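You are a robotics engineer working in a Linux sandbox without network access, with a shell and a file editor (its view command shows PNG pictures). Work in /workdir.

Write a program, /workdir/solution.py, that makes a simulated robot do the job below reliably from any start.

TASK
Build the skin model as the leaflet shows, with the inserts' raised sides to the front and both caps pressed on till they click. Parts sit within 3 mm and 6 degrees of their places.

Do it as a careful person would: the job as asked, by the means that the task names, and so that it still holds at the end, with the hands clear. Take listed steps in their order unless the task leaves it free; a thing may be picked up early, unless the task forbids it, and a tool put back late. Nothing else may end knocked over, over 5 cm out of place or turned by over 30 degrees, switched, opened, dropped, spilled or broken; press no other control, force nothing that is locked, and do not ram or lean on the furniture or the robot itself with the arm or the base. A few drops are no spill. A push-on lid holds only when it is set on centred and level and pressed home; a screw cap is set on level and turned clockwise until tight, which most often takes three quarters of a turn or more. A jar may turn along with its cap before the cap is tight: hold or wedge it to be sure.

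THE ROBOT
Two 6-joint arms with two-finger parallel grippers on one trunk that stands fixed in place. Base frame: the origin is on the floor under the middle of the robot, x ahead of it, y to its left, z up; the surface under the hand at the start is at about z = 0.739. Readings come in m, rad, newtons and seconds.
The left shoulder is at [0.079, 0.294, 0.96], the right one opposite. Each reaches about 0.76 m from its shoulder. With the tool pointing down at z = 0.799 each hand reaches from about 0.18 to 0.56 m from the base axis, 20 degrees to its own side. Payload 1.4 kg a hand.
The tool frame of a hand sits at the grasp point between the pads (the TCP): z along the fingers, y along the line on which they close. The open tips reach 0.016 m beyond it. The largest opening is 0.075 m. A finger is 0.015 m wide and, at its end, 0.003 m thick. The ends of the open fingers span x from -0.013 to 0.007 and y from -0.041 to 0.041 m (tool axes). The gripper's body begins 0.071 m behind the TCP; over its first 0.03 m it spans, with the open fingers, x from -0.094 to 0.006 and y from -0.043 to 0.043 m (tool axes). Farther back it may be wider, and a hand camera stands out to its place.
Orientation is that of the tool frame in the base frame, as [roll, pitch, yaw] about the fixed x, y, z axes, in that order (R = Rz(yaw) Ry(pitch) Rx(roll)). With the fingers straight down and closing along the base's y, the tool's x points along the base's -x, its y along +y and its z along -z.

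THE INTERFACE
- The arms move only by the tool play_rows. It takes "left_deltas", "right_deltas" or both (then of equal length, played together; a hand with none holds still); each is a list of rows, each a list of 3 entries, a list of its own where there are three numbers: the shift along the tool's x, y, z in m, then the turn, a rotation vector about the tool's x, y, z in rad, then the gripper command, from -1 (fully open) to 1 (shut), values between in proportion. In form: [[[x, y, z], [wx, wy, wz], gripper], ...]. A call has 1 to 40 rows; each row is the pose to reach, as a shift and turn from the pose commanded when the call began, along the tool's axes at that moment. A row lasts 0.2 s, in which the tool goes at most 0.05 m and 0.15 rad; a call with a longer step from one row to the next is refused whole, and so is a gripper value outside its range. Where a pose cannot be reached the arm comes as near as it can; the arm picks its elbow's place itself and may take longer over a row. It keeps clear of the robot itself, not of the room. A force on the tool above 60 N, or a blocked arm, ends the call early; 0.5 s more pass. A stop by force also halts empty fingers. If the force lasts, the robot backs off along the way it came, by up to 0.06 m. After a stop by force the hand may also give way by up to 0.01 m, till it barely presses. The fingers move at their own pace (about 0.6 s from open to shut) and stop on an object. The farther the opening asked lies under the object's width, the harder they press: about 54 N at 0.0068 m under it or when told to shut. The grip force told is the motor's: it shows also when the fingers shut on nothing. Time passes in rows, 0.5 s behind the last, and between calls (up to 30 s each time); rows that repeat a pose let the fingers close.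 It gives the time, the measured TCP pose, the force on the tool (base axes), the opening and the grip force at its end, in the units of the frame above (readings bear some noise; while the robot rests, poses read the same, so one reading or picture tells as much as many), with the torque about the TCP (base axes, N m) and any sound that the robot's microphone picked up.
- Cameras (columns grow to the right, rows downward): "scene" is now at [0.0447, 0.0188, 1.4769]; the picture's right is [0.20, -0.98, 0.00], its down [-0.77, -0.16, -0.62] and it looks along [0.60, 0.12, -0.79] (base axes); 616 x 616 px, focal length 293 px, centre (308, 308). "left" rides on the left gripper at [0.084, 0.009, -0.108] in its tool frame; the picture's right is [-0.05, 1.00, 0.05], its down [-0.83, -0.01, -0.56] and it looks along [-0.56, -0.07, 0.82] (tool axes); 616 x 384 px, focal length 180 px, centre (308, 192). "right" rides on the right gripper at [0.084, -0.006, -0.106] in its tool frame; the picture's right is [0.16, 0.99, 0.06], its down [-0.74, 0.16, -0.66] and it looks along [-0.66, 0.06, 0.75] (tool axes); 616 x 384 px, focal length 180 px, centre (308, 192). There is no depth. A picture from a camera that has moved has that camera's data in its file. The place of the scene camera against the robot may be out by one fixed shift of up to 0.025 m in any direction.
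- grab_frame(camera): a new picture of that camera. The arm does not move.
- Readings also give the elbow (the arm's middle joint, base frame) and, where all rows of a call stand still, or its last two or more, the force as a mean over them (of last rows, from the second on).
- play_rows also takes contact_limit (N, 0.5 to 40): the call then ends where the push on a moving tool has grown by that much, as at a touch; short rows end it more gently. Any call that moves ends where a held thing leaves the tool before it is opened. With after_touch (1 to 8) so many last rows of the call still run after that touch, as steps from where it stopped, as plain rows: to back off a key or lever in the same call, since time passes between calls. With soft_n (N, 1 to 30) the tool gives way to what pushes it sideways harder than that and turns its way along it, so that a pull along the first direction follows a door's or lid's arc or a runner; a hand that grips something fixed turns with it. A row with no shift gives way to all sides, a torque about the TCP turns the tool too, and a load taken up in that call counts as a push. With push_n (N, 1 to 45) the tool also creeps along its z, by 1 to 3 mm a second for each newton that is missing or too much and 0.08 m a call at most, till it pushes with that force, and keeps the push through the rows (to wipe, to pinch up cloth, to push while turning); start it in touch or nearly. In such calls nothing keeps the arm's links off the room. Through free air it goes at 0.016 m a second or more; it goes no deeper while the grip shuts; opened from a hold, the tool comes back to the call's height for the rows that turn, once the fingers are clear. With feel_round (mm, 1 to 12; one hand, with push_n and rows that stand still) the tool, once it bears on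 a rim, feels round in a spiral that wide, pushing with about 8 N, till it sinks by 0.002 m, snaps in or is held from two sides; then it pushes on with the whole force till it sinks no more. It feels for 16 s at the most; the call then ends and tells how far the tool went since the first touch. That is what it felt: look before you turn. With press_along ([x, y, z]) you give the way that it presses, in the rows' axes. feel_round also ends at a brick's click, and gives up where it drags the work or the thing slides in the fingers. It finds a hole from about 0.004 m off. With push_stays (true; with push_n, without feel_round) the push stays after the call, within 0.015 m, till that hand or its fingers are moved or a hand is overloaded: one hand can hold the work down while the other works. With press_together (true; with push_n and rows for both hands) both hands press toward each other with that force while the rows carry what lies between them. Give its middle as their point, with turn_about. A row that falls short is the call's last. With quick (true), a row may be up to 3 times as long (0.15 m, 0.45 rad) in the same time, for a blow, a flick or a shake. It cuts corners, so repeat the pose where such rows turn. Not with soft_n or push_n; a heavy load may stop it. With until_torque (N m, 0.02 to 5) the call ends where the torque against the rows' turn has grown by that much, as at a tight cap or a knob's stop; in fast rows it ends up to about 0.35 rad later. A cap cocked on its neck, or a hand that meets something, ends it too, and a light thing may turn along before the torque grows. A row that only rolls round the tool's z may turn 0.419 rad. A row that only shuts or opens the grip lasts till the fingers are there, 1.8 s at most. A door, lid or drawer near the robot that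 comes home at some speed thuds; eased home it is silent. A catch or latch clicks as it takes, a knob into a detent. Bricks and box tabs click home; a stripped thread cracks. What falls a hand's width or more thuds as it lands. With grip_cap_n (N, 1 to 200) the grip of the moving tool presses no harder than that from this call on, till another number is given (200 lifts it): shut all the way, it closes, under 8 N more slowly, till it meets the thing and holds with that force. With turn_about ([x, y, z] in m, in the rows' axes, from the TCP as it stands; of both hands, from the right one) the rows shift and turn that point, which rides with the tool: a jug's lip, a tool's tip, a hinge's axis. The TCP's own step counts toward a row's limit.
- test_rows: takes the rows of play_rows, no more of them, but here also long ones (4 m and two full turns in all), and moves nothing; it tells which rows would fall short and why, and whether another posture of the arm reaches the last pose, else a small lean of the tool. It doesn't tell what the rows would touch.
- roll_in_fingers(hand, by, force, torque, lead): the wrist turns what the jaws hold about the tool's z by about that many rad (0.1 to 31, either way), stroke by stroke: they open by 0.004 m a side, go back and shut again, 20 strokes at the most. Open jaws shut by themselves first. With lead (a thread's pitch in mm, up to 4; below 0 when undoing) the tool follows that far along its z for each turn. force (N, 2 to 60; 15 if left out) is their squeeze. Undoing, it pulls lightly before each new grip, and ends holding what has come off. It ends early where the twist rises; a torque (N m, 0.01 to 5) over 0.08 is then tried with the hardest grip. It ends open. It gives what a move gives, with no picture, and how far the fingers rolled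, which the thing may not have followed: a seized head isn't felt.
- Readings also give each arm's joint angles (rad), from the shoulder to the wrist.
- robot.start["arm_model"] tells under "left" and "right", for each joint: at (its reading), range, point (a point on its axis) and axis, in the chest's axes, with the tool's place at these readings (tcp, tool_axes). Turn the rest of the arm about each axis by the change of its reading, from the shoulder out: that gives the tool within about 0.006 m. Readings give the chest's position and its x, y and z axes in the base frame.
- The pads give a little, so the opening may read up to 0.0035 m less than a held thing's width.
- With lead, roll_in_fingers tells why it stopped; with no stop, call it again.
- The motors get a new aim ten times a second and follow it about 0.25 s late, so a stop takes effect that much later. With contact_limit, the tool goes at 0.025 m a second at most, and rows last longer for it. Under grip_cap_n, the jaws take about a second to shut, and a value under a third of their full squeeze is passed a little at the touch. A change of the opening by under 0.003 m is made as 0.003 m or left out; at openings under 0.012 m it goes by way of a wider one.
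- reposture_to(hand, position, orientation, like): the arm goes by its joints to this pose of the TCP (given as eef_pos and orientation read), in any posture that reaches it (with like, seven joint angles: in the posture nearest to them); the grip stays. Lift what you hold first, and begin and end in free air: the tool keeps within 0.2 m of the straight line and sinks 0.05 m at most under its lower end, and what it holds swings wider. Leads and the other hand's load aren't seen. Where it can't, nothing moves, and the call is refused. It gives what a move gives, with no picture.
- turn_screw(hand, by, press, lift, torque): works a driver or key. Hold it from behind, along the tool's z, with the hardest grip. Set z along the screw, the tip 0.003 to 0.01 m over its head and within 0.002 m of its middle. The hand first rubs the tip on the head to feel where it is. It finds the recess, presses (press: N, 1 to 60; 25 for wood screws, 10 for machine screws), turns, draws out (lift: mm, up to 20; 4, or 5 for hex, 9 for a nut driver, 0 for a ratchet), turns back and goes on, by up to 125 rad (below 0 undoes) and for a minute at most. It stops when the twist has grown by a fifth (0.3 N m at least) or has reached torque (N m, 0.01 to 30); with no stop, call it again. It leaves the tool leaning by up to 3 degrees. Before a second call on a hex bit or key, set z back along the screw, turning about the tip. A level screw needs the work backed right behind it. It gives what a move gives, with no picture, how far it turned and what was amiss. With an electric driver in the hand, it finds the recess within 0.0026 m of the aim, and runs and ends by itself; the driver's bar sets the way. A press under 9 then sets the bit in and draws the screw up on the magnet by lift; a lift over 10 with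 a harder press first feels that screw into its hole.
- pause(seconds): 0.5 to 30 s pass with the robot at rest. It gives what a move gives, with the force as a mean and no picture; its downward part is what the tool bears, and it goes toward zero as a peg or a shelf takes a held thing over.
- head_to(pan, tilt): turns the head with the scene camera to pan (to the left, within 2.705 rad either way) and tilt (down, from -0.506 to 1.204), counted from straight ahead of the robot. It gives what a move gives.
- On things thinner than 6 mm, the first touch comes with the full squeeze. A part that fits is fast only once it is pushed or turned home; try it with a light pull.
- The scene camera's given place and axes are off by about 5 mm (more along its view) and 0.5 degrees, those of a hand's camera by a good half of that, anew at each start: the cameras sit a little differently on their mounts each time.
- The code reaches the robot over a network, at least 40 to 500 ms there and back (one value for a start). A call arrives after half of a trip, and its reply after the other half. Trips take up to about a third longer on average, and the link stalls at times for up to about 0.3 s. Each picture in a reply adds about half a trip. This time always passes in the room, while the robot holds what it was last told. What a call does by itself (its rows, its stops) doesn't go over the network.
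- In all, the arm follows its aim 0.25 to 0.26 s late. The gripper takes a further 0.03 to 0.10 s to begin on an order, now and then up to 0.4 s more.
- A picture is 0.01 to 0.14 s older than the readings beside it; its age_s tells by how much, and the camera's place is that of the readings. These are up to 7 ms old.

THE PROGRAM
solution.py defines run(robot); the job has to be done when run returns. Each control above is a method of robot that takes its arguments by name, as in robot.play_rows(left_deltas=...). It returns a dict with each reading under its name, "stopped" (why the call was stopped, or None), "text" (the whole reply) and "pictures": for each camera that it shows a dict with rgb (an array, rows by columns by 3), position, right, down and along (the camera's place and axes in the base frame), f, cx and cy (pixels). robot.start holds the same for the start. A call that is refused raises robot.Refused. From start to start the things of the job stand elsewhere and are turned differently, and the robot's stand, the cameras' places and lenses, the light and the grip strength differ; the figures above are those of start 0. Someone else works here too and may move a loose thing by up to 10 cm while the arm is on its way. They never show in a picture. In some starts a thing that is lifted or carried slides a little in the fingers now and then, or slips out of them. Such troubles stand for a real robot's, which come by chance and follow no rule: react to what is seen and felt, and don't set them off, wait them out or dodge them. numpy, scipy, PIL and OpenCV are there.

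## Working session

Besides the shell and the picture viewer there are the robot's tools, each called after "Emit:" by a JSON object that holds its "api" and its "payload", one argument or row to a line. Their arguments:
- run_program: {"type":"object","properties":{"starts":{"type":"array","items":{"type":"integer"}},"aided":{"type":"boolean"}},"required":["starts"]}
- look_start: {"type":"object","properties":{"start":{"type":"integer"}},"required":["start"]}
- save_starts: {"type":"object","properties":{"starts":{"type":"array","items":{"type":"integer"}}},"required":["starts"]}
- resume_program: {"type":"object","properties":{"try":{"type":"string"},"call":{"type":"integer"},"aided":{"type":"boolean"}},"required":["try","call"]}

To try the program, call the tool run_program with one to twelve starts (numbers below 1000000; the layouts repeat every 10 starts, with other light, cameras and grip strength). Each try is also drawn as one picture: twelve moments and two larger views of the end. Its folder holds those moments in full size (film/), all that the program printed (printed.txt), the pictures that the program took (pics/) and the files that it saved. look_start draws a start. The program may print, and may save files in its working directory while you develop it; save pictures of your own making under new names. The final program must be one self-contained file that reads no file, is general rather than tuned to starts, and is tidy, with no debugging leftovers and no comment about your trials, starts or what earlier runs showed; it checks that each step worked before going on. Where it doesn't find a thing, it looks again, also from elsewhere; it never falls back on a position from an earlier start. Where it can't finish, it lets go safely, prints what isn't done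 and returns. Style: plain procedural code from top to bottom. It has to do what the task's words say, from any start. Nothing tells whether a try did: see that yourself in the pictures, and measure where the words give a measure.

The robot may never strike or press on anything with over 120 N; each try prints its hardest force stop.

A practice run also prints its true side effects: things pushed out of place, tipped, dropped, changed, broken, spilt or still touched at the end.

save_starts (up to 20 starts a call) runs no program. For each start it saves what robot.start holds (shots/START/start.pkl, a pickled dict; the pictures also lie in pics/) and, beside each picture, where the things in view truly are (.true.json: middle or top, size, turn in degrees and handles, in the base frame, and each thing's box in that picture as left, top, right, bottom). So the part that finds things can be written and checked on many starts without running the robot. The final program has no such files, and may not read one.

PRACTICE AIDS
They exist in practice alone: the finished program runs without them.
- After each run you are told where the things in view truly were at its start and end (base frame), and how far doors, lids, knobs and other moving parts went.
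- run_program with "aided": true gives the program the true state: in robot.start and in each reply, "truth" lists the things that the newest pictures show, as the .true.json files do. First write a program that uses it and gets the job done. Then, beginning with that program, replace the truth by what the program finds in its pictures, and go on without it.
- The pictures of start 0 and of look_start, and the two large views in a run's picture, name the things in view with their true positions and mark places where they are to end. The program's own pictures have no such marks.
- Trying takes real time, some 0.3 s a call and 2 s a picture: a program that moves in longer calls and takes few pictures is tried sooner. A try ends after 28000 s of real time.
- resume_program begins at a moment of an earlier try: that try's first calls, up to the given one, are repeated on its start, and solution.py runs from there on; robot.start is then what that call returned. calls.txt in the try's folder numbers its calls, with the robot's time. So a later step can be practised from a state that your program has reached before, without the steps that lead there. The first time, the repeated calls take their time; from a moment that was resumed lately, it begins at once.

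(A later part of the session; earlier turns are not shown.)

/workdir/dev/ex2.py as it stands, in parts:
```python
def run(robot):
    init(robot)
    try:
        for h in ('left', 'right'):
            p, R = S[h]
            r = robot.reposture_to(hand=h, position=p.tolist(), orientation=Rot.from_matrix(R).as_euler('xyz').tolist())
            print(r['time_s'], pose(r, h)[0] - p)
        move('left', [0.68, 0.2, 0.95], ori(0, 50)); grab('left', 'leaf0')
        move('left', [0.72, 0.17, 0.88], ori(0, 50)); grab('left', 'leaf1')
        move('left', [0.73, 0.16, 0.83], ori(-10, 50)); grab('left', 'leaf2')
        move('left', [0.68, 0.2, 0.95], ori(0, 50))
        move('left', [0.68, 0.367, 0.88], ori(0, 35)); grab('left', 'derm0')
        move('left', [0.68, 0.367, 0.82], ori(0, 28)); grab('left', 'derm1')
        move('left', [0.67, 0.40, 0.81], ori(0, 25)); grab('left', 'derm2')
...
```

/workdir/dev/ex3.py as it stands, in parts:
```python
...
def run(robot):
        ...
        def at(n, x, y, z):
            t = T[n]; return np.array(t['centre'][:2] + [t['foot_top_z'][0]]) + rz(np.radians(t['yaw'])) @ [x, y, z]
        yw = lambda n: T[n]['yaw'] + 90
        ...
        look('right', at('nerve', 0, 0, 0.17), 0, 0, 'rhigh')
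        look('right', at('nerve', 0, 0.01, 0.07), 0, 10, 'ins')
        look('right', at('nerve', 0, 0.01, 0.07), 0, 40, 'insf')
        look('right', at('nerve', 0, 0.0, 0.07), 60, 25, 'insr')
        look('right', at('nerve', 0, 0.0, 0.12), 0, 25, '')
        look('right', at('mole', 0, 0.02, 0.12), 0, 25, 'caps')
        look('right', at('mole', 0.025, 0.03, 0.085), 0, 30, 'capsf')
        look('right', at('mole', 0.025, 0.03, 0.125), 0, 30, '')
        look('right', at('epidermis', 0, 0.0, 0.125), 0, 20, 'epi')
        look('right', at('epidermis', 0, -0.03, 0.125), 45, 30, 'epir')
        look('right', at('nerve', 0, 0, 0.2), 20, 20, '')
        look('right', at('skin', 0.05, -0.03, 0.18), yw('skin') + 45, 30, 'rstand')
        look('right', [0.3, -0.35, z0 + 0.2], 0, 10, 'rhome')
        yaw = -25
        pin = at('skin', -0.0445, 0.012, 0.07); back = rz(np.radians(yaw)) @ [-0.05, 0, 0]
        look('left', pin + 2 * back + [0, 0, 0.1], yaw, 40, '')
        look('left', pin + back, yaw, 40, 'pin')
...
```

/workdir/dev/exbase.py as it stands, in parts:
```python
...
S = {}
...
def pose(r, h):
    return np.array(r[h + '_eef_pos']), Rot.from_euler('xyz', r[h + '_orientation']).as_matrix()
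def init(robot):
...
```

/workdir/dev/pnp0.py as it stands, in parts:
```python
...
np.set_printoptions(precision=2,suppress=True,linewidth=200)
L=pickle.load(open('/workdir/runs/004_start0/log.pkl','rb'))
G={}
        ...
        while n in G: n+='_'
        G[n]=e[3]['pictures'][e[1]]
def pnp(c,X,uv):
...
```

View /workdir/tmp/a.png

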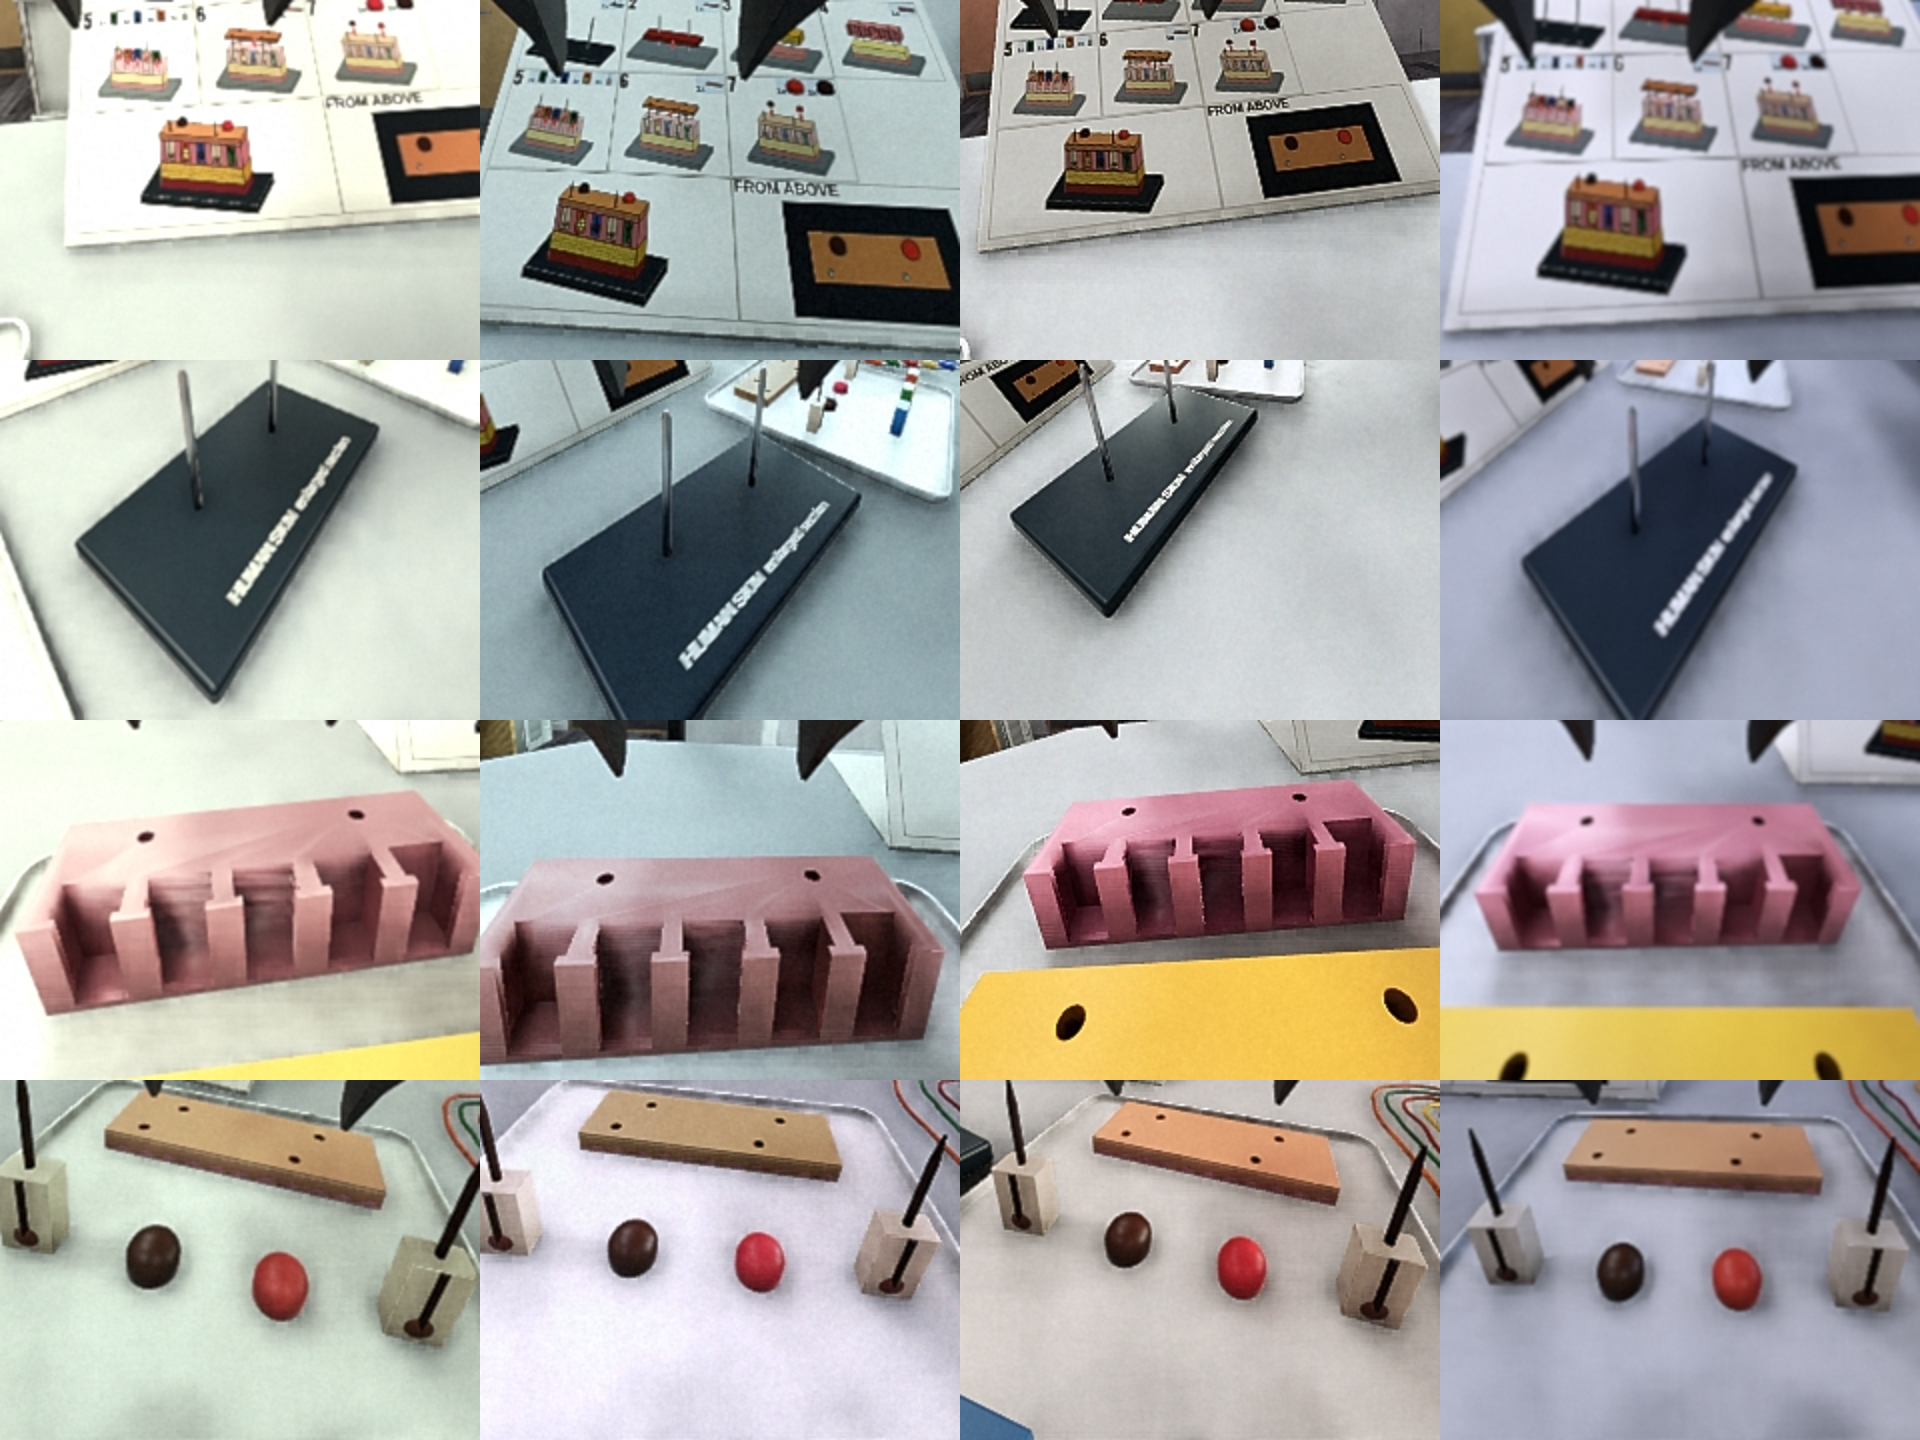

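```bash
cd /workdir; mkdir -p src; cat > src/a_geom.py <<'EOF'
"""Builds the skin model: layers onto the stand's pins, inserts into the dermis, caps on top."""
import cv2
import numpy as np
from scipy.spatial import ConvexHull, cKDTree
from scipy.spatial.transform import Rotation

MM = 0.001
DEG = np.pi / 180
HANDS = ('left', 'right')
UP = np.array([0., 0, 1])


# ---------------------------------------------------------------- poses (4 x 4 matrices)

def turn(vector):
    return cv2.Rodrigues(np.array(vector, float))[0]


def pose(place=(0, 0, 0), rotation=np.eye(3)):
    T = np.eye(4)
    T[:3, :3], T[:3, 3] = rotation, place
    return T


def shifted(x=0., y=0., z=0.):
    return pose((x, y, z))


def turned(x=0., y=0., z=0.):
    return pose(rotation=turn((x, y, z)))


def inverse(T):
    return pose(-T[:3, :3].T @ T[:3, 3], T[:3, :3].T)


def from_six(six):
    return pose(six[:3], turn(six[3:]))


def to_six(T):
    return np.r_[T[:3, 3], Rotation.from_matrix(T[:3, :3]).as_rotvec()]


def apply(T, points):
    return np.asarray(points) @ T[:3, :3].T + T[:3, 3]


def adjoint(T):
    R, (x, y, z) = T[:3, :3], T[:3, 3]
    return np.block([[R, np.array([[0, -z, y], [z, 0, -x], [-y, x, 0]]) @ R], [np.zeros((3, 3)), R]])


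def norm(vectors):
    return np.linalg.norm(vectors, axis=-1)


def unit(vectors):
    return vectors / np.maximum(norm(vectors), 1e-12)[..., None]


def heading(T):
    return np.arctan2(T[1, 0], T[0, 0])


def wrap(angle):
    return (angle + np.pi) % (2 * np.pi) - np.pi
EOF
cat > dev/shapes0.py <<'EOF'
G0 = dict(L=77.5, W=25.2, hm=17.4, hf=29., hd=40.7, he=13.6, px=44.5, py=11.8, hr=3.3, pitch=27.1, sw=11.7, sy0=-22.3, sy1=-8.5, lip=8.5, fl=4.6,
          SL=106.5, SW=58.1, sh=11.6, sr=2., ph=128., pr=2.4, spx=44.5, spy=11.8, iw=10.6, idp=5.5, ih=36., hh=79., hy=0., hrr=1.8, ey=-15.4, ehr=3., ex1=-54.2, ex2=27.1, cr=10.6, ch=15.4, cc=5.)
def corners(x0, x1, y0, y1, z0, z1):
    return np.array([(x, y, z) for x in (x0, x1) for y in (y0, y1) for z in (z0, z1)], float)
def planes(points):
    return np.unique(ConvexHull(points).equations.round(7), axis=0)
def walls(outline, z0, z1, top=True, bottom=True, upright=True):
    P = np.array(outline, float); Q = np.roll(P, -1, 0)
    N = np.c_[unit((Q - P)[:, ::-1] * [1, -1]), np.zeros(len(P))]
    edges = []
    for k, (p, q) in enumerate(zip(P, Q)):
        edges += [[(*p, z1), (*q, z1), N[k], UP]] * top + [[(*p, z0), (*q, z0), N[k], -UP]] * bottom
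        edges += [[(*p, z0), (*p, z1), N[k], N[k - 1]]] * upright
    return edges
def oblong(x, y):
    return [(-x, -y), (x, -y), (x, y), (-x, y)]
def circle(x, y, r, n=12):
    a = np.arange(n) * 2 * np.pi / n
    return np.c_[x + r * np.cos(a), y + r * np.sin(a)]
def shape(edges=(), solids=(), cloud=(), rods=()):
    return dict(edges=np.array(edges, float).reshape(-1, 4, 3) * np.array([MM, MM, 1, 1])[:, None], solids=[planes(np.array(s) * MM) for s in solids],
                cloud=np.array(cloud, float).reshape(-1, 3) * MM, rods=np.array(rods, float).reshape(-1, 5) * MM)
def make_shapes(G):
    g = type('g', (), G); S = {}
    def layer(h, holes):
        return walls(oblong(g.L, g.W), 0, h) + sum([walls(circle(*c)[::-1], 0, h, upright=False) for c in holes], [])
    pins = [(-g.px, g.py, g.hr), (g.px, g.py, g.hr)]
    for n, h, holes in (('muscle', g.hm, pins), ('fat', g.hf, pins), ('epidermis', g.he, pins + [(g.ex1, g.ey, g.ehr), (g.ex2, g.ey, g.ehr)])):
        S[n] = shape(layer(h, holes), [corners(-g.L, g.L, -g.W, g.W, 0, h)])
    xs = (np.arange(5) - 2) * g.pitch
    slot = lambda x: [(x - g.lip, -g.W), (x - g.lip, g.sy0), (x - g.sw, g.sy0), (x - g.sw, g.sy1), (x + g.sw, g.sy1), (x + g.sw, g.sy0), (x + g.lip, g.sy0), (x + g.lip, -g.W)]
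    box = oblong(g.L, g.W)
    E = walls(box[:1] + sum([slot(x) for x in xs], []) + box[1:], 0, g.hd, bottom=False, upright=False) + walls(box, 0, g.hd, top=False)
    E += sum([walls(circle(*c)[::-1], 0, g.hd, upright=False) for c in pins], [])
    for x in xs:
        E += [[(x + s * g.lip, -g.W, g.fl), (x + s * g.lip, -g.W, g.hd), (0, -1, 0), (-s, 0, 0)] for s in (-1, 1)]
        E += [[(x - g.lip, -g.W, g.fl), (x + g.lip, -g.W, g.fl), (0, -1, 0), UP]]
    sol = [corners(-g.L, g.L, g.sy1, g.W, 0, g.hd), corners(-g.L, g.L, -g.W, g.W, 0, g.fl)]
    for w, y1 in ((g.sw, g.W), (g.lip, g.sy0)):
        sol += [corners(a, b, -g.W, y1, 0, g.hd) for a, b in zip(np.r_[-g.L, xs + w], np.r_[xs - w, g.L])]
    S['dermis'] = shape(E, sol)
    ball = np.array([(np.cos(e) * np.cos(a), np.cos(e) * np.sin(a), np.sin(e)) for e in np.linspace(0, np.pi / 2, 5) for a in np.linspace(0, np.pi / 2, 4)])
    cloud = np.concatenate([(ball * g.sr + [g.SL - g.sr, g.SW - g.sr, g.sh / 2 - g.sr]) * c + [0, 0, g.sh / 2] for c in corners(-1, 1, -1, 1, -1, 1)])
    S['stand'] = shape([], [corners(-g.SL + 1, g.SL - 1, -g.SW + 1, g.SW - 1, 1, g.sh - 1)], cloud, [(s * g.spx, g.spy, g.sh + 8, g.ph - 5, g.pr) for s in (-1, 1)])
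    for n in ('oil', 'sweat', 'nerve', 'hair', 'hair2'):
        S[n] = shape(walls(oblong(g.iw, g.idp), 0, g.ih), [corners(-g.iw, g.iw, -g.idp, g.idp, 0, g.ih)], rods=[(0, g.hy, g.ih + 2, g.hh - 7, g.hrr)] * (n[0] == 'h'))
    dome = [(g.cr, 0)] + [(g.cr * np.cos(e), g.cc + (g.ch - g.cc) * np.sin(e)) for e in np.linspace(0, 1.5, 7)]
    for n in ('mole', 'pimple'):
        S[n] = shape(cloud=[(*p, z) for r, z in dome for p in circle(0, 0, r, 24)])
    return S
EOF
cat > dev/vis0.py <<'EOF'
def make_view(picture):
    rgb = np.asarray(picture['rgb'], np.float32)
    T = pose(picture['position'], Rotation.from_matrix(np.array([picture['right'], picture['down'], picture['along']]).T).as_matrix())
    return dict(rgb=cv2.GaussianBlur(rgb, (0, 0), 0.5), f=picture['f'], middle=np.array([picture['cx'], picture['cy']]) - 0.5, read=T, T=T.copy())
def project(view, points):
    return view['middle'] + view['f'] * points[..., :2] / np.maximum(points[..., 2:], 1e-3)
def pixels(image, uv, how=cv2.INTER_LINEAR):
    flat = uv.astype(np.float32).reshape(len(uv), -1, 2)
    return cv2.remap(image, flat, None, how, borderMode=cv2.BORDER_REPLICATE).reshape(uv.shape[:-1] + image.shape[2:])
def hidden(eye, points, solid, slack):
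    start = solid[:, :3] @ eye + solid[:, 3] - slack
    slope = (points - eye) @ solid[:, :3].T
    cross = -start / np.where(np.abs(slope) < 1e-12, 1e-12, slope)
    return np.where(slope < 0, cross, 0).max(1) < np.where(slope < 0, 1, cross).min(1)
def outline(view, form, M, scale, step=1.5):
    """M: camera-from-part."""
    eye = inverse(M)[:3, 3] / scale
    P, Q, A, B = form['edges'].transpose(1, 0, 2)
    a, b = ((eye - P) * A).sum(1) > 0, ((eye - P) * B).sum(1) > 0
    ids = [np.c_[np.zeros(len(P)), np.arange(len(P)), np.arange(len(P))][a | b]]
    lines = [np.c_[P, Q, A + B, a ^ b, np.zeros(len(P))][a | b]]
    if len(form['cloud']):
        V = form['cloud']
        C = apply(M, V * scale); axis = unit(C.mean(0)); side = unit(np.cross(axis, [0.3, 0.9, 0.1]))
        ring = cv2.convexHull((1000 * C @ np.c_[side, np.cross(axis, side)] / (C @ axis)[:, None]).astype(np.float32), returnPoints=False)[:, 0]
        P, Q = V[ring], V[np.roll(ring, -1)]
        out = unit(np.cross(Q - P, P - eye)); out *= np.sign(((P - V.mean(0)) * out).sum(1))[:, None]
        lines.append(np.c_[P, Q, out, np.ones(len(P)), np.zeros(len(P))]); ids.append(np.c_[np.ones(len(P)), ring, np.roll(ring, -1)])
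    for k, (x, y, z0, z1, r) in enumerate(form['rods']):
        lines.append([[x, y, z0, x, y, z1, 1, 0, 0, 1, r]]); ids.append([[2, k, k]])
    lines = np.concatenate(lines); ids = np.concatenate(ids).astype(int)
    P, Q = lines[:, :3] * scale, lines[:, 3:6] * scale
    length = norm(project(view, apply(M, Q)) - project(view, apply(M, P)))
    count = np.clip(np.round(length / step + 0.2), 0, 120).astype(int)
    line = np.repeat(np.arange(len(P)), count)
    t = (np.arange(len(line)) - (np.cumsum(count) - count)[line] + 0.5) / count[line]
    X = P[line] + t[:, None] * (Q - P)[line]
    C = apply(M, X)
    across = unit(np.cross(C, (Q - P)[line] @ M[:3, :3].T))
    across *= np.where((across * (lines[line, 6:9] @ M[:3, :3].T)).sum(1) < 0, -1, 1)[:, None]
    uv = project(view, C)
    width = lines[line, 10] * scale * view['f'] / np.maximum(C[:, 2] * norm(across[:, :2]), 1e-3)
    marks = dict(X=X, uv=uv, n=unit(across[:, :2]), rim=lines[line, 9] > 0, width=width, line=line, C=C, ids=ids[line], t=t)
    return pick(marks, (C[:, 2] > 0.02) & (uv > 4).all(1) & (uv < np.array(view['rgb'].shape[1::-1]) - 5).all(1))
def pick(marks, keep):
    return {k: v[keep] for k, v in marks.items()}
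def measure(view, marks, reach):
    """Offset of the picture's edge from each mark, and its contrast."""
    half = int(2 * (reach + 2 + marks['width'].max()))
    along = np.arange(-half, half + 1) * 0.5
    n = marks['n']
    uv = marks['uv'][:, None] + along[None, :, None] * n[:, None]
    side = (n[:, ::-1] * [1, -1])[:, None]
    profile = sum(pixels(view['rgb'], uv + k * side, cv2.INTER_CUBIC) for k in (-0.8, 0, 0.8)) / 3
    slope = cv2.GaussianBlur(np.gradient(profile, 0.5, axis=1), (5, 1), 0.8)
    power = norm(slope)
    rod = marks['width'] > 0
    if rod.any():
        rows = np.arange(rod.sum())[:, None] + 0 * along
        at = lambda image, d: pixels(np.ascontiguousarray(image[rod]), np.stack([half + 2 * (along + d[:, None]), rows], -1))
        w = np.maximum(marks['width'][rod], 1.0)
        power[rod] = np.sqrt(np.maximum(at(power, -w) * at(power, w), 0))
    peak = (power >= np.roll(power, 1, 1)) & (power >= np.roll(power, -1, 1)) & (np.abs(along) <= reach)
    k = np.clip((power * peak * np.exp(-0.5 * (along / (0.7 * reach)) ** 2)).argmax(1), 1, len(along) - 2)
    i = np.arange(len(k))
    a, b, c = power[i, k - 1], power[i, k], power[i, k + 1]
    return along[k] + 0.25 * np.clip((c - a) / np.maximum(2 * b - a - c, 1e-6), -1, 1), b * peak[i, k]
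def slopes(view, C, n):
    g = view['f'] / C[:, 2:] * np.c_[n, -(n * C[:, :2]).sum(1) / C[:, 2]]
    return g
def gripper(opening):
    y = opening / 2 / MM
    finger = np.array([(x, yy, z) for x0, x1, th, z in ((-8, 7, 3, 16), (-60, 7, 27, -45), (-80, 7, 27, -72)) for x in (x0, x1) for yy in (y, y + th)])
    return [planes(finger * [1, s, 1] * MM) for s in (-1, 1)] + [planes(corners(-94, 7, -48, 48, -250, -68) * MM)]
EOF
cat > dev/calib.py <<'EOF'
import pickle, sys
for f in ('src/a_geom.py', 'dev/shapes0.py', 'dev/vis0.py'): exec(open('/workdir/' + f).read())
np.set_printoptions(precision=2, suppress=True, linewidth=220)
def load(run):
    L = pickle.load(open(run + '/log.pkl', 'rb')); views = []; T = {}
    for e in L:
        if e[0] != 'grab': continue
        if e[2] == 'pinshut': break
        v = make_view(e[3]['pictures'][e[1]]); v['tag'] = e[2]; v['cam'] = e[1]
        if e[1] == 'scene':
            for t in sorted(e[3]['truth'], key=lambda t: -t['centre'][1]):
                n = t['name'].split()[0].replace('skin', 'stand'); n = n + '2' if n in T else n
                if n == 'stand': sc = t['size'][0] / 0.213; c0 = t['centre']
                if n in SH: T[n] = pose(t['centre'][:2] + [t['foot_top_z'][0]], turn((0, 0, t['yaw'] * DEG)))
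        else:
            r = e[4]; v['tool'] = pose(r[e[1] + '_eef_pos'], Rotation.from_euler('xyz', r[e[1] + '_orientation']).as_matrix()); v['open'] = r[e[1] + '_gripper_width']; v['q'] = np.array(r[e[1] + '_joint angles'])
            v['mount'] = inverse(v['tool']) @ v['read']
        v['skip'] = ['stand'] if any(t['name'][:4] == 'skin' and norm(np.subtract(t['centre'], c0)) > 0.003 for t in e[3]['truth']) or (views and views[-1]['skip']) else []
        views.append(v)
    return views, T, sc
def all_marks(v, T, sc, far=0.4):
    out = {}
    for n in T:
        M = inverse(v['T']) @ T[n]
        if n in v['skip'] or (v['cam'] != 'scene' and (norm(M[:3, 3]) > (far if len(n) != 0 and n in ('stand', 'muscle', 'fat', 'dermis', 'epidermis') else 0.28) or M[2, 3] < 0.06)): continue
        m = outline(v, SH[n], M, sc)
        keep = np.ones(len(m['X']), bool)
        for k in T:
            N = inverse(T[k]) @ v['T']
            for s in SH[k]['solids']: keep &= ~hidden(N[:3, 3] / sc, apply(N, m['C']) / sc, s, -0.05 * MM)
        if 'mount' in v:
            for s in gripper(v['open']): keep &= ~hidden(v['mount'][:3, 3], apply(v['mount'], m['C']), s, 4 * MM)
        if keep.sum() > 8: out[n] = pick(m, keep)
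    return out
def weights(m, c, res, tol):
    cnt = np.bincount(m['line'])[m['line']]
    return (c ** 2 / (c ** 2 + 8 ** 2)) / (0.25 ** 2 + cnt * 0.12 ** 2) / (1 + (res / tol) ** 2) ** 2
def prior(v):
    if 'mount' not in v: return to_six(inverse(v['read']) @ v['T']), np.eye(6), 1 / np.array([.015] * 3 + [0.01] * 3)
    return to_six(inverse(v['tool']) @ v['T'] @ inverse(v['mount'])), adjoint(v['mount']), 1 / np.array([.006] * 3 + [0.05] * 3)
def fit_cam(v, T, sc, reaches):
    for reach in reaches:
        ms = all_marks(v, T, sc)
        if not ms: return 0
        J = []; R = []; Cn = []; mm = []
        for n, m in ms.items():
            off, c = measure(v, m, reach); g = slopes(v, m['C'], m['n'])
            J.append(-np.c_[g, np.cross(m['C'], g)]); R.append(off); Cn.append(weights(m, c, 0, 1))
        J = np.concatenate(J); R = np.concatenate(R); W = np.concatenate(Cn); d = np.zeros(6)
        e, A, s = prior(v); A = A * s[:, None]
        for it in range(6):
            w = W / (1 + ((R - J @ d) / (reach * (0.8 if it < 2 else 0.35))) ** 2) ** 2 / max(1, reach / 2) ** 2
            d = np.linalg.solve(J.T @ (J * w[:, None]) + A.T @ A, J.T @ (w * R) - A.T @ (e * s))
        v['T'] = v['T'] @ from_six(d)
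    return (W * (np.abs(R - J @ d) < 0.8)).sum()
def draw(v, T, sc, z=3):
    im = cv2.resize(np.clip(v['rgb'], 0, 255).astype(np.uint8), None, fx=z, fy=z, interpolation=cv2.INTER_CUBIC)
    for n, m in all_marks(v, T, sc).items():
        for u in ((m['uv'] + 0.5) * z - 0.5).round().astype(int): im[u[1], u[0]] = (0, 255, 0)
    return im[..., ::-1]
G = dict(G0); SH = make_shapes(G)
if __name__ == '__main__':
    rng = np.random.default_rng(0)
    for run in sys.argv[1:]:
        views, T, sc = load(run); last = {}
        for v in views:
            best = (-1, None)
            for k in range(8 if 'mount' in v else 1):
                if 'mount' in v:
                    v['T'] = v['tool'] @ from_six(last.get(v['cam'], np.zeros(6)) * (k % 2 == 0) + (k > 1) * rng.normal(size=6) * ([.004] * 3 + [.02] * 3)) @ v['mount']
                s = fit_cam(v, T, sc, (10, 8, 5, 3, 2))
                if s > best[0]: best = (s, v['T'])
            v['T'] = best[1]; e = prior(v)[0]; last[v['cam']] = e
        pickle.dump((views, T, sc), open(run + '/fit.pkl', 'wb'))
EOF
time (OMP_NUM_THREADS=1 python3 dev/calib.py runs/005_start0 runs/005_start1 & OMP_NUM_THREADS=1 python3 dev/calib.py runs/005_start5 runs/005_start7; wait)
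cat > dev/bundle.py <<'EOF'
exec(open('/workdir/dev/calib.py').read().split("if __name__")[0])
runs = sys.argv[1:]
D = [list(pickle.load(open(r + '/fit.pkl', 'rb'))) for r in runs]
keys = [k for k in G if k not in ('L', 'pr', 'hrr', 'ph', 'hh')]
def points(form, m):
    ids, t = m['ids'], m['t'][:, None]; X = np.zeros((len(t), 3))
    a = ids[:, 0] == 0; X[a] = form['edges'][ids[a, 1], 0] * (1 - t[a]) + form['edges'][ids[a, 1], 1] * t[a]
    a = ids[:, 0] == 1; X[a] = form['cloud'][ids[a, 1]] * (1 - t[a]) + form['cloud'][ids[a, 2]] * t[a]
    a = ids[:, 0] == 2; X[a, :2] = form['rods'][ids[a, 1], :2]
    return X
idx = {}; N = len(keys)
for i, (views, T, sc) in enumerate(D):
    for n in T: idx[i, n] = N; N += 6
    for j, v in enumerate(views): idx[i, j] = N; N += 6
    for c in ('left', 'right', 'scene'): idx[i, c] = N; N += 1
bias = {k: 0. for k in idx}; T0 = [dict(d[1]) for d in D]
for it, reach in enumerate((3, 3, 2.5, 2, 2, 1.5, 1.5, 1.5)):
    SH = make_shapes(G); SP = [make_shapes({**G, k: G[k] + 0.01}) for k in keys]
    H = np.zeros((N, N)); b = np.zeros(N); stats = {}
    def add(cols, J, r, w):
        H[np.ix_(cols, cols)] += J.T @ (J * w[:, None]); b[cols] += J.T @ (w * r)
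    for i, (views, T, sc) in enumerate(D):
        for j, v in enumerate(views):
            e, A, s = prior(v); add(idx[i, j] + np.arange(6), A, -e, s ** 2)
            for n, m in all_marks(v, T, sc).items():
                off, c = measure(v, m, reach); g = slopes(v, m['C'], m['n']); gb = g @ (inverse(v['T']) @ T[n])[:3, :3]
                pol = np.sign((pixels(v['rgb'], m['uv'] + 1.5 * m['n']) - pixels(v['rgb'], m['uv'] - 1.5 * m['n'])).sum(1)) * (m['width'] == 0)
                off = off - pol * bias[i, v['cam']]
                X0 = points(SH[n], m); JG = np.stack([((points(S[n], m) - X0) * gb).sum(1) * sc / 0.01 for S in SP], 1) * (v['cam'] != 'scene')
                add(np.r_[np.arange(len(keys)), idx[i, n] + np.arange(6), idx[i, j] + np.arange(6), idx[i, v['cam']]], np.c_[JG, gb, np.cross(m['X'], gb), -g, -np.cross(m['C'], g), pol], off, weights(m, c, off, reach * 0.5))
                if v['cam'] != 'scene':
                    stats.setdefault(n, []).append(off[(c > 8) & (m['width'] == 0)]); stats.setdefault(n + 'rod', []).append(off[(c > 8) & (m['width'] > 0)])
        for n in T:
            add(idx[i, n] + np.arange(6), np.eye(6), -to_six(inverse(T0[i][n]) @ T[n]), 1 / np.array([.0005, .0008, .0003, 1e-4, 1e-4, .006]) ** 2)
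    add(np.arange(len(keys)), np.eye(len(keys)), np.array([G0[k] - G[k] for k in keys]), np.ones(len(keys)))
    d = np.linalg.solve(H + 1e-6 * np.eye(N), b)
    for k, x in zip(keys, d): G[k] += x
    for i, (views, T, sc) in enumerate(D):
        for n in T: T[n] = T[n] @ from_six(d[idx[i, n]:][:6])
        for j, v in enumerate(views): v['T'] = v['T'] @ from_six(d[idx[i, j]:][:6])
        for c in ('left', 'right', 'scene'): bias[i, c] += d[idx[i, c]]
print({k: round(float(x), 2) for k, x in G.items()})
print({k: round(float(x), 2) for k, x in bias.items() if x})
print({k: round(float(np.median(np.abs(np.concatenate(x)))), 2) for k, x in stats.items() if len(np.concatenate(x))})
for r, d in zip(runs, D): pickle.dump(tuple(d), open(r + '/fit2.pkl', 'wb'))
for i, (views, T, sc) in enumerate(D[:2]):
    for v in views:
        e = prior(v)[0]; R = v.get('tool', v['read'])[:3, :3]
        print(v['cam'][0], v['tag'].ljust(9), 'tool', (e[:3] / MM).round(1), (e[3:] / DEG).round(1), 'base', (R @ e[:3] / MM).round(1), (R @ e[3:] / DEG).round(1))
EOF
time python3 dev/bundle.py runs/005_start{0,1,5,7}
```

```text
{'L': 77.5, 'W': 25.15, 'hm': 17.16, 'hf': 28.99, 'hd': 40.39, 'he': 13.31, 'px': 43.69, 'py': 11.69, 'hr': 3.61, 'pitch': 28.77, 'sw': 10.81, 'sy0': -22.12, 'sy1': -9.93, 'lip': 8.55, 'fl': 0.6, 'SL': 105.7, 'SW': 58.04, 'sh': 17.87, 'sr': 3.81, 'ph': 128.0, 'pr': 2.4, 'spx': 43.62, 'spy': 11.45, 'iw': 10.44, 'idp': 6.14, 'ih': 35.99, 'hh': 79.0, 'hy': -0.03, 'hrr': 1.8, 'ey': -15.58, 'ehr': 3.28, 'ex1': -58.19, 'ex2': 29.1, 'cr': 10.38, 'ch': 15.02, 'cc': 7.28}
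{(0, 'left'): -0.23, (0, 'right'): -0.16, (0, 'scene'): -0.13, (1, 'left'): -0.19, (1, 'right'): -0.13, (1, 'scene'): -0.12, (2, 'left'): -0.06, (2, 'right'): -0.12, (2, 'scene'): -0.16, (3, 'left'): -0.31, (3, 'right'): -0.22, (3, 'scene'): -0.05}
{'muscle': 0.18, 'fat': 0.2, 'dermis': 0.33, 'stand': 0.25, 'standrod': 0.16, 'epidermis': 0.13, 'sweat': 0.18, 'mole': 0.12, 'pimple': 0.13, 'nerve': 0.17, 'hair2': 0.2, 'hair2rod': 0.06, 'oil': 0.18, 'hair': 0.21, 'hairrod': 0.09}
s over      tool [-7.   5.3 -5.1] [ 0.3 -0.2 -0.5] base [-7.9  6.2  1. ] [-0.1 -0.4  0.5]
l high      tool [-1.3 -1.  -2.2] [-0.5  1.2  4. ] base [ 1.2 -1.   2.2] [ 0.6  1.3 -4. ]
l muscle    tool [-0.5 -0.8 -1.4] [-0.5  1.6  4. ] base [ 0.3 -0.8  1.4] [ 0.9  1.6 -3.9]
l muscleend tool [-5.4  1.8  0.5] [1.7 0.4 4. ] base [ 1.8 -5.4  0.4] [ 0.4  1.  -4.2]
l fatend    tool [-3.   1.6  0.1] [1.4 0.6 3.6] base [ 1.8 -2.9  0.7] [ 0.6  0.5 -3.8]
l fat       tool [ 0.3 -0.9  0.5] [-0.4  1.6  3.8] base [-0.1 -0.9 -0.6] [ 1.4  1.6 -3.6]
l derm      tool [ 1.8 -0.7  3.2] [-0.5  1.5  3.8] base [ 0.4 -0.6 -3.7] [ 2.6  1.5 -2.8]
l derml     tool [ 0.  -3.3  3.6] [0.3 1.1 3.8] base [ 0.5 -3.8 -3. ] [ 2.3  0.2 -3.2]
l dermr     tool [2.1 0.1 1.2] [-0.6  1.5  4.3] base [-0.9 -0.3 -2.2] [ 2.1  2.6 -3.2]
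l leaf      tool [ 6.  -0.3  2.9] [-1.4 -0.1  4.6] base [-2.1 -0.3 -6.3] [ 4.3 -0.2 -2.2]
l stand     tool [-1.   1.8  4. ] [-2.   0.6  4.3] base [ 1.8  2.1 -3.6] [ 3.   1.  -3.6]
l standd    tool [ 0.1 -2.1  2.7] [-0.5  2.3  4.3] base [-0.3 -2.4 -2.4] [ 3.4  0.3 -3.5]
l standend  tool [ 8.4 10.3 30.9] [-2.2  1.7  5.9] base [ 12.9  -3.5 -30.9] [ 3.5 -3.8 -4. ]
l home      tool [ 2.4 -2.5 -2.8] [-0.1  1.   4.1] base [-2.8 -2.5  2.3] [ 0.8  1.  -4.1]
r rhigh     tool [ 1.1 -1.3 -4.2] [-1.4  1.5 -1.8] base [-1.2 -1.4  4.2] [1.3 1.5 1.8]
r ins       tool [ 2.5  0.6 -2.1] [-0.7  1.6 -1.4] base [-2.8  0.6  1.6] [0.5 1.6 1.5]
r insf      tool [4.3 0.9 0.7] [-0.6  1.8 -1.7] base [-2.9  0.9 -3.3] [-0.6  1.8  1.7]
r insr      tool [ 2.6  3.6 -1.9] [-1.6 -0.  -1. ] base [-4.7 -1.   0.6] [0.5 0.8 1.6]
r caps      tool [ 3.3 -0.1 -0.6] [-0.5  1.8 -1.7] base [-3.3 -0.1 -0.8] [-0.3  1.8  1.7]
r capsf     tool [4.9 2.4 0.2] [-0.7  1.9 -1.9] base [-4.1  2.4 -2.6] [-0.3  1.9  2. ]
r epi       tool [ 5.1  2.2 -0.3] [-0.9  1.6 -1.9] base [-4.5  2.2 -2.4] [-0.2  1.6  2.1]
r epir      tool [ 4.4  3.4 -0.4] [-1.8  0.7 -1.1] base [-5.3 -0.4 -1.9] [0.2 1.2 1.9]
r rstand    tool [ 0.  0. -0.] [-0.  0. -0.] base [-0. -0. -0.] [-0.  0.  0.]
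r rhome     tool [0. 0. 0.] [-0. -0.  0.] base [ 0.  0. -0.] [ 0. -0. -0.]
l pin       tool [1.6 1.6 1.4] [-0.4  1.8  4. ] base [ 0.4  1.6 -2.1] [ 3.4  0.4 -2.8]
l pin       tool [1.3 1.  2.2] [-0.5  2.1  4.1] base [ 0.8  0.8 -2.5] [ 3.7  0.6 -2.8]
s over      tool [ 8.  19.5  1.8] [1.7 0.2 1.3] base [-14.   -9.5 -12.8] [ 0.8 -1.7 -1.2]
l high      tool [-0.9  2.4  0.1] [-0.6  1.  -1.2] base [ 0.9  2.4 -0.1] [0.6 1.  1.2]
l muscle    tool [-0.6  0.3  1. ] [-0.9  1.4 -1.1] base [ 0.7  0.3 -1. ] [0.8 1.4 1.2]
l muscleend tool [-1.1 -0.2  2. ] [ 1.5  1.  -1.1] base [-0.1 -1.4 -1.8] [0.9 1.7 0.8]
l fat       tool [0.8 1.2 2.1] [-0.5  1.3 -1.3] base [-0.   1.2 -2.3] [-0.   1.4  1.4]
l derm      tool [ 2.3 -0.5  3.9] [-0.5  1.5 -1.2] base [ 0.4 -0.5 -4.5] [-0.3  1.5  1.3]
l derml     tool [ 1.7 -2.4  5.1] [ 0.5  1.9 -1.7] base [ 0.7 -3.  -5. ] [-0.5  2.4  1. ]
l dermr     tool [1.6 1.7 3.8] [-0.3  1.1 -0.9] base [ 0.5  2.1 -3.9] [-0.8  0.8  0.9]
l leaf      tool [-13.2  -8.6  -1.5] [-4.1 -3.4 -5.8] base [ 7.2 -8.6 11.2] [-1.9 -3.4  6.9]
l stand     tool [ 0. -0.  0.] [ 0. -0.  0.] base [ 0. -0. -0.] [-0. -0. -0.]
l standd    tool [ 0. -0. -0.] [-0.  0. -0.] base [-0.  0. -0.] [0. 0. 0.]
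l standend  tool [-0.  0. -0.] [0. 0. 0.] base [-0.  0.  0.] [ 0. -0. -0.]
l home      tool [0. 0. 0.] [-0. -0. -0.] base [ 0.  0. -0.] [-0. -0.  0.]
r rhigh     tool [ 0.4  1.  -1.9] [ 1.2 -1.4 -2.2] base [-0.4  1.   1.9] [-1.2 -1.4  2.2]
r ins       tool [ 0.5  0.3 -1.7] [ 1.1 -1.1 -2.3] base [-0.8  0.3  1.6] [-1.4 -1.1  2.1]
r insf      tool [ 0.   0.2 -3.9] [ 0.9 -1.  -2.2] base [-2.5  0.2  3. ] [-2.1 -1.   1.1]
r insr      tool [-1.1  0.4 -1.1] [ 1.6  0.6 -2.8] base [-0.1  0.7  1.4] [-1.9 -1.9  1.9]
r caps      tool [ 0.2  0.9 -2.7] [ 1.  -1.3 -2.2] base [-1.3  0.8  2.4] [-1.9 -1.3  1.6]
r capsf     tool [ 0.2  2.9 -2.9] [ 1.  -1.1 -2.4] base [-1.6  2.9  2.4] [-2.  -1.1  1.6]
r epi       tool [-3.   8.6 -2.8] [ 3.4  0.3 -2.1] base [1.3 8.6 3.9] [-4.   0.3  0.1]
r epir      tool [-1.8  1.5 -0.3] [ 1.5  0.2 -2.8] base [-0.1  2.1  1.2] [-2.1 -1.8  1.7]
r rstand    tool [-1.2  1.5 -1.9] [ 1.4 -0.6 -2.7] base [-0.8  1.2  2.2] [-1.7 -1.9  1.6]
r rhome     tool [0. 0. 0.] [-0. -0. -0.] base [-0.  0. -0.] [ 0. -0.  0.]
l pin       tool [28.1 -0.1  9.4] [-10.8 -14.1   3. ] base [-14.2   6.3 -25.2] [  3.4 -17.    4.6]
l pin       tool [ 1.9 -9.1  7.3] [-14.7  -3.5  -0.3] base [-0.8 -9.6 -6.7] [ 8.4 -7.7  9.9]
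real	0m22.908s
user	0m42.276s
sys	0m0.654s

real	0m15.193s
user	0m21.670s
sys	0m0.599s
```

```bash
cd /workdir; python3 - <<'EOF'
s=open('dev/shapes0.py').read()
s="""G0 = dict(L=80., W=26., hm=18., hf=30., hd=42., he=14., px=45., py=12., hr=3.6, pitch=30., sw=12., sy0=-23.3, sy1=-8.7, lip=9., fl=4.,
          SL=110., SW=60., sh=16., sr=3., ph=132., pr=2.5, spx=45., spy=12., iw=11., idp=6.5, ih=37.4, hh=82., hy=0., hrr=2., ey=-16., ehr=3.3, ex1=-60., ex2=30., cr=11., ch=16., cc=7.)
"""+s[s.index('def corners'):]
open('dev/shapes0.py','w').write(s)
EOF
sed -i 's|/ 0.213|/ 0.220|' dev/calib.py
sed -i "s/^    for v in views:\$/    for v in views[:0]:/" dev/bundle.py
export OMP_NUM_THREADS=1; (python3 dev/calib.py runs/005_start0 runs/005_start1 & python3 dev/calib.py runs/005_start5 runs/005_start7; wait); python3 dev/bundle.py runs/005_start{0,1,5,7}
cat > dev/ov.py <<'EOF'
exec(open('/workdir/dev/calib.py').read().split("if __name__")[0])
views,T,sc=pickle.load(open(sys.argv[1]+'/fit2.pkl','rb'))
ims=[draw([v for v in views if v['tag']==t][0],T,sc)[:600,450:1400][::-1,::-1] for t in sys.argv[2:]]
cv2.imwrite('tmp/a.png',np.vstack([np.hstack(ims[i:i+2]) for i in range(0,len(ims),2)]))
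EOF
python3 dev/ov.py runs/005_start0 derm standd insr pin
```

```text
{'L': 80.0, 'W': 25.98, 'hm': 17.91, 'hf': 29.98, 'hd': 41.79, 'he': 13.76, 'px': 45.1, 'py': 12.08, 'hr': 3.76, 'pitch': 30.07, 'sw': 11.51, 'sy0': -22.89, 'sy1': -8.58, 'lip': 8.97, 'fl': 0.03, 'SL': 109.58, 'SW': 60.13, 'sh': 19.84, 'sr': 4.68, 'ph': 132.0, 'pr': 2.5, 'spx': 45.32, 'spy': 11.66, 'iw': 10.78, 'idp': 6.34, 'ih': 37.16, 'hh': 82.0, 'hy': -0.03, 'hrr': 2.0, 'ey': -16.11, 'ehr': 3.41, 'ex1': -60.06, 'ex2': 30.07, 'cr': 10.72, 'ch': 15.51, 'cc': 7.54}
{(0, 'left'): -0.27, (0, 'right'): -0.16, (0, 'scene'): -0.14, (1, 'left'): -0.22, (1, 'right'): -0.13, (1, 'scene'): -0.15, (2, 'left'): -0.09, (2, 'right'): -0.13, (2, 'scene'): -0.17, (3, 'left'): -0.36, (3, 'right'): -0.23, (3, 'scene'): -0.07}
{'muscle': 0.17, 'fat': 0.19, 'dermis': 0.19, 'stand': 0.23, 'standrod': 0.19, 'epidermis': 0.12, 'sweat': 0.18, 'mole': 0.12, 'pimple': 0.13, 'nerve': 0.17, 'hair2': 0.2, 'hair2rod': 0.07, 'oil': 0.18, 'hair': 0.19, 'hairrod': 0.09}
```

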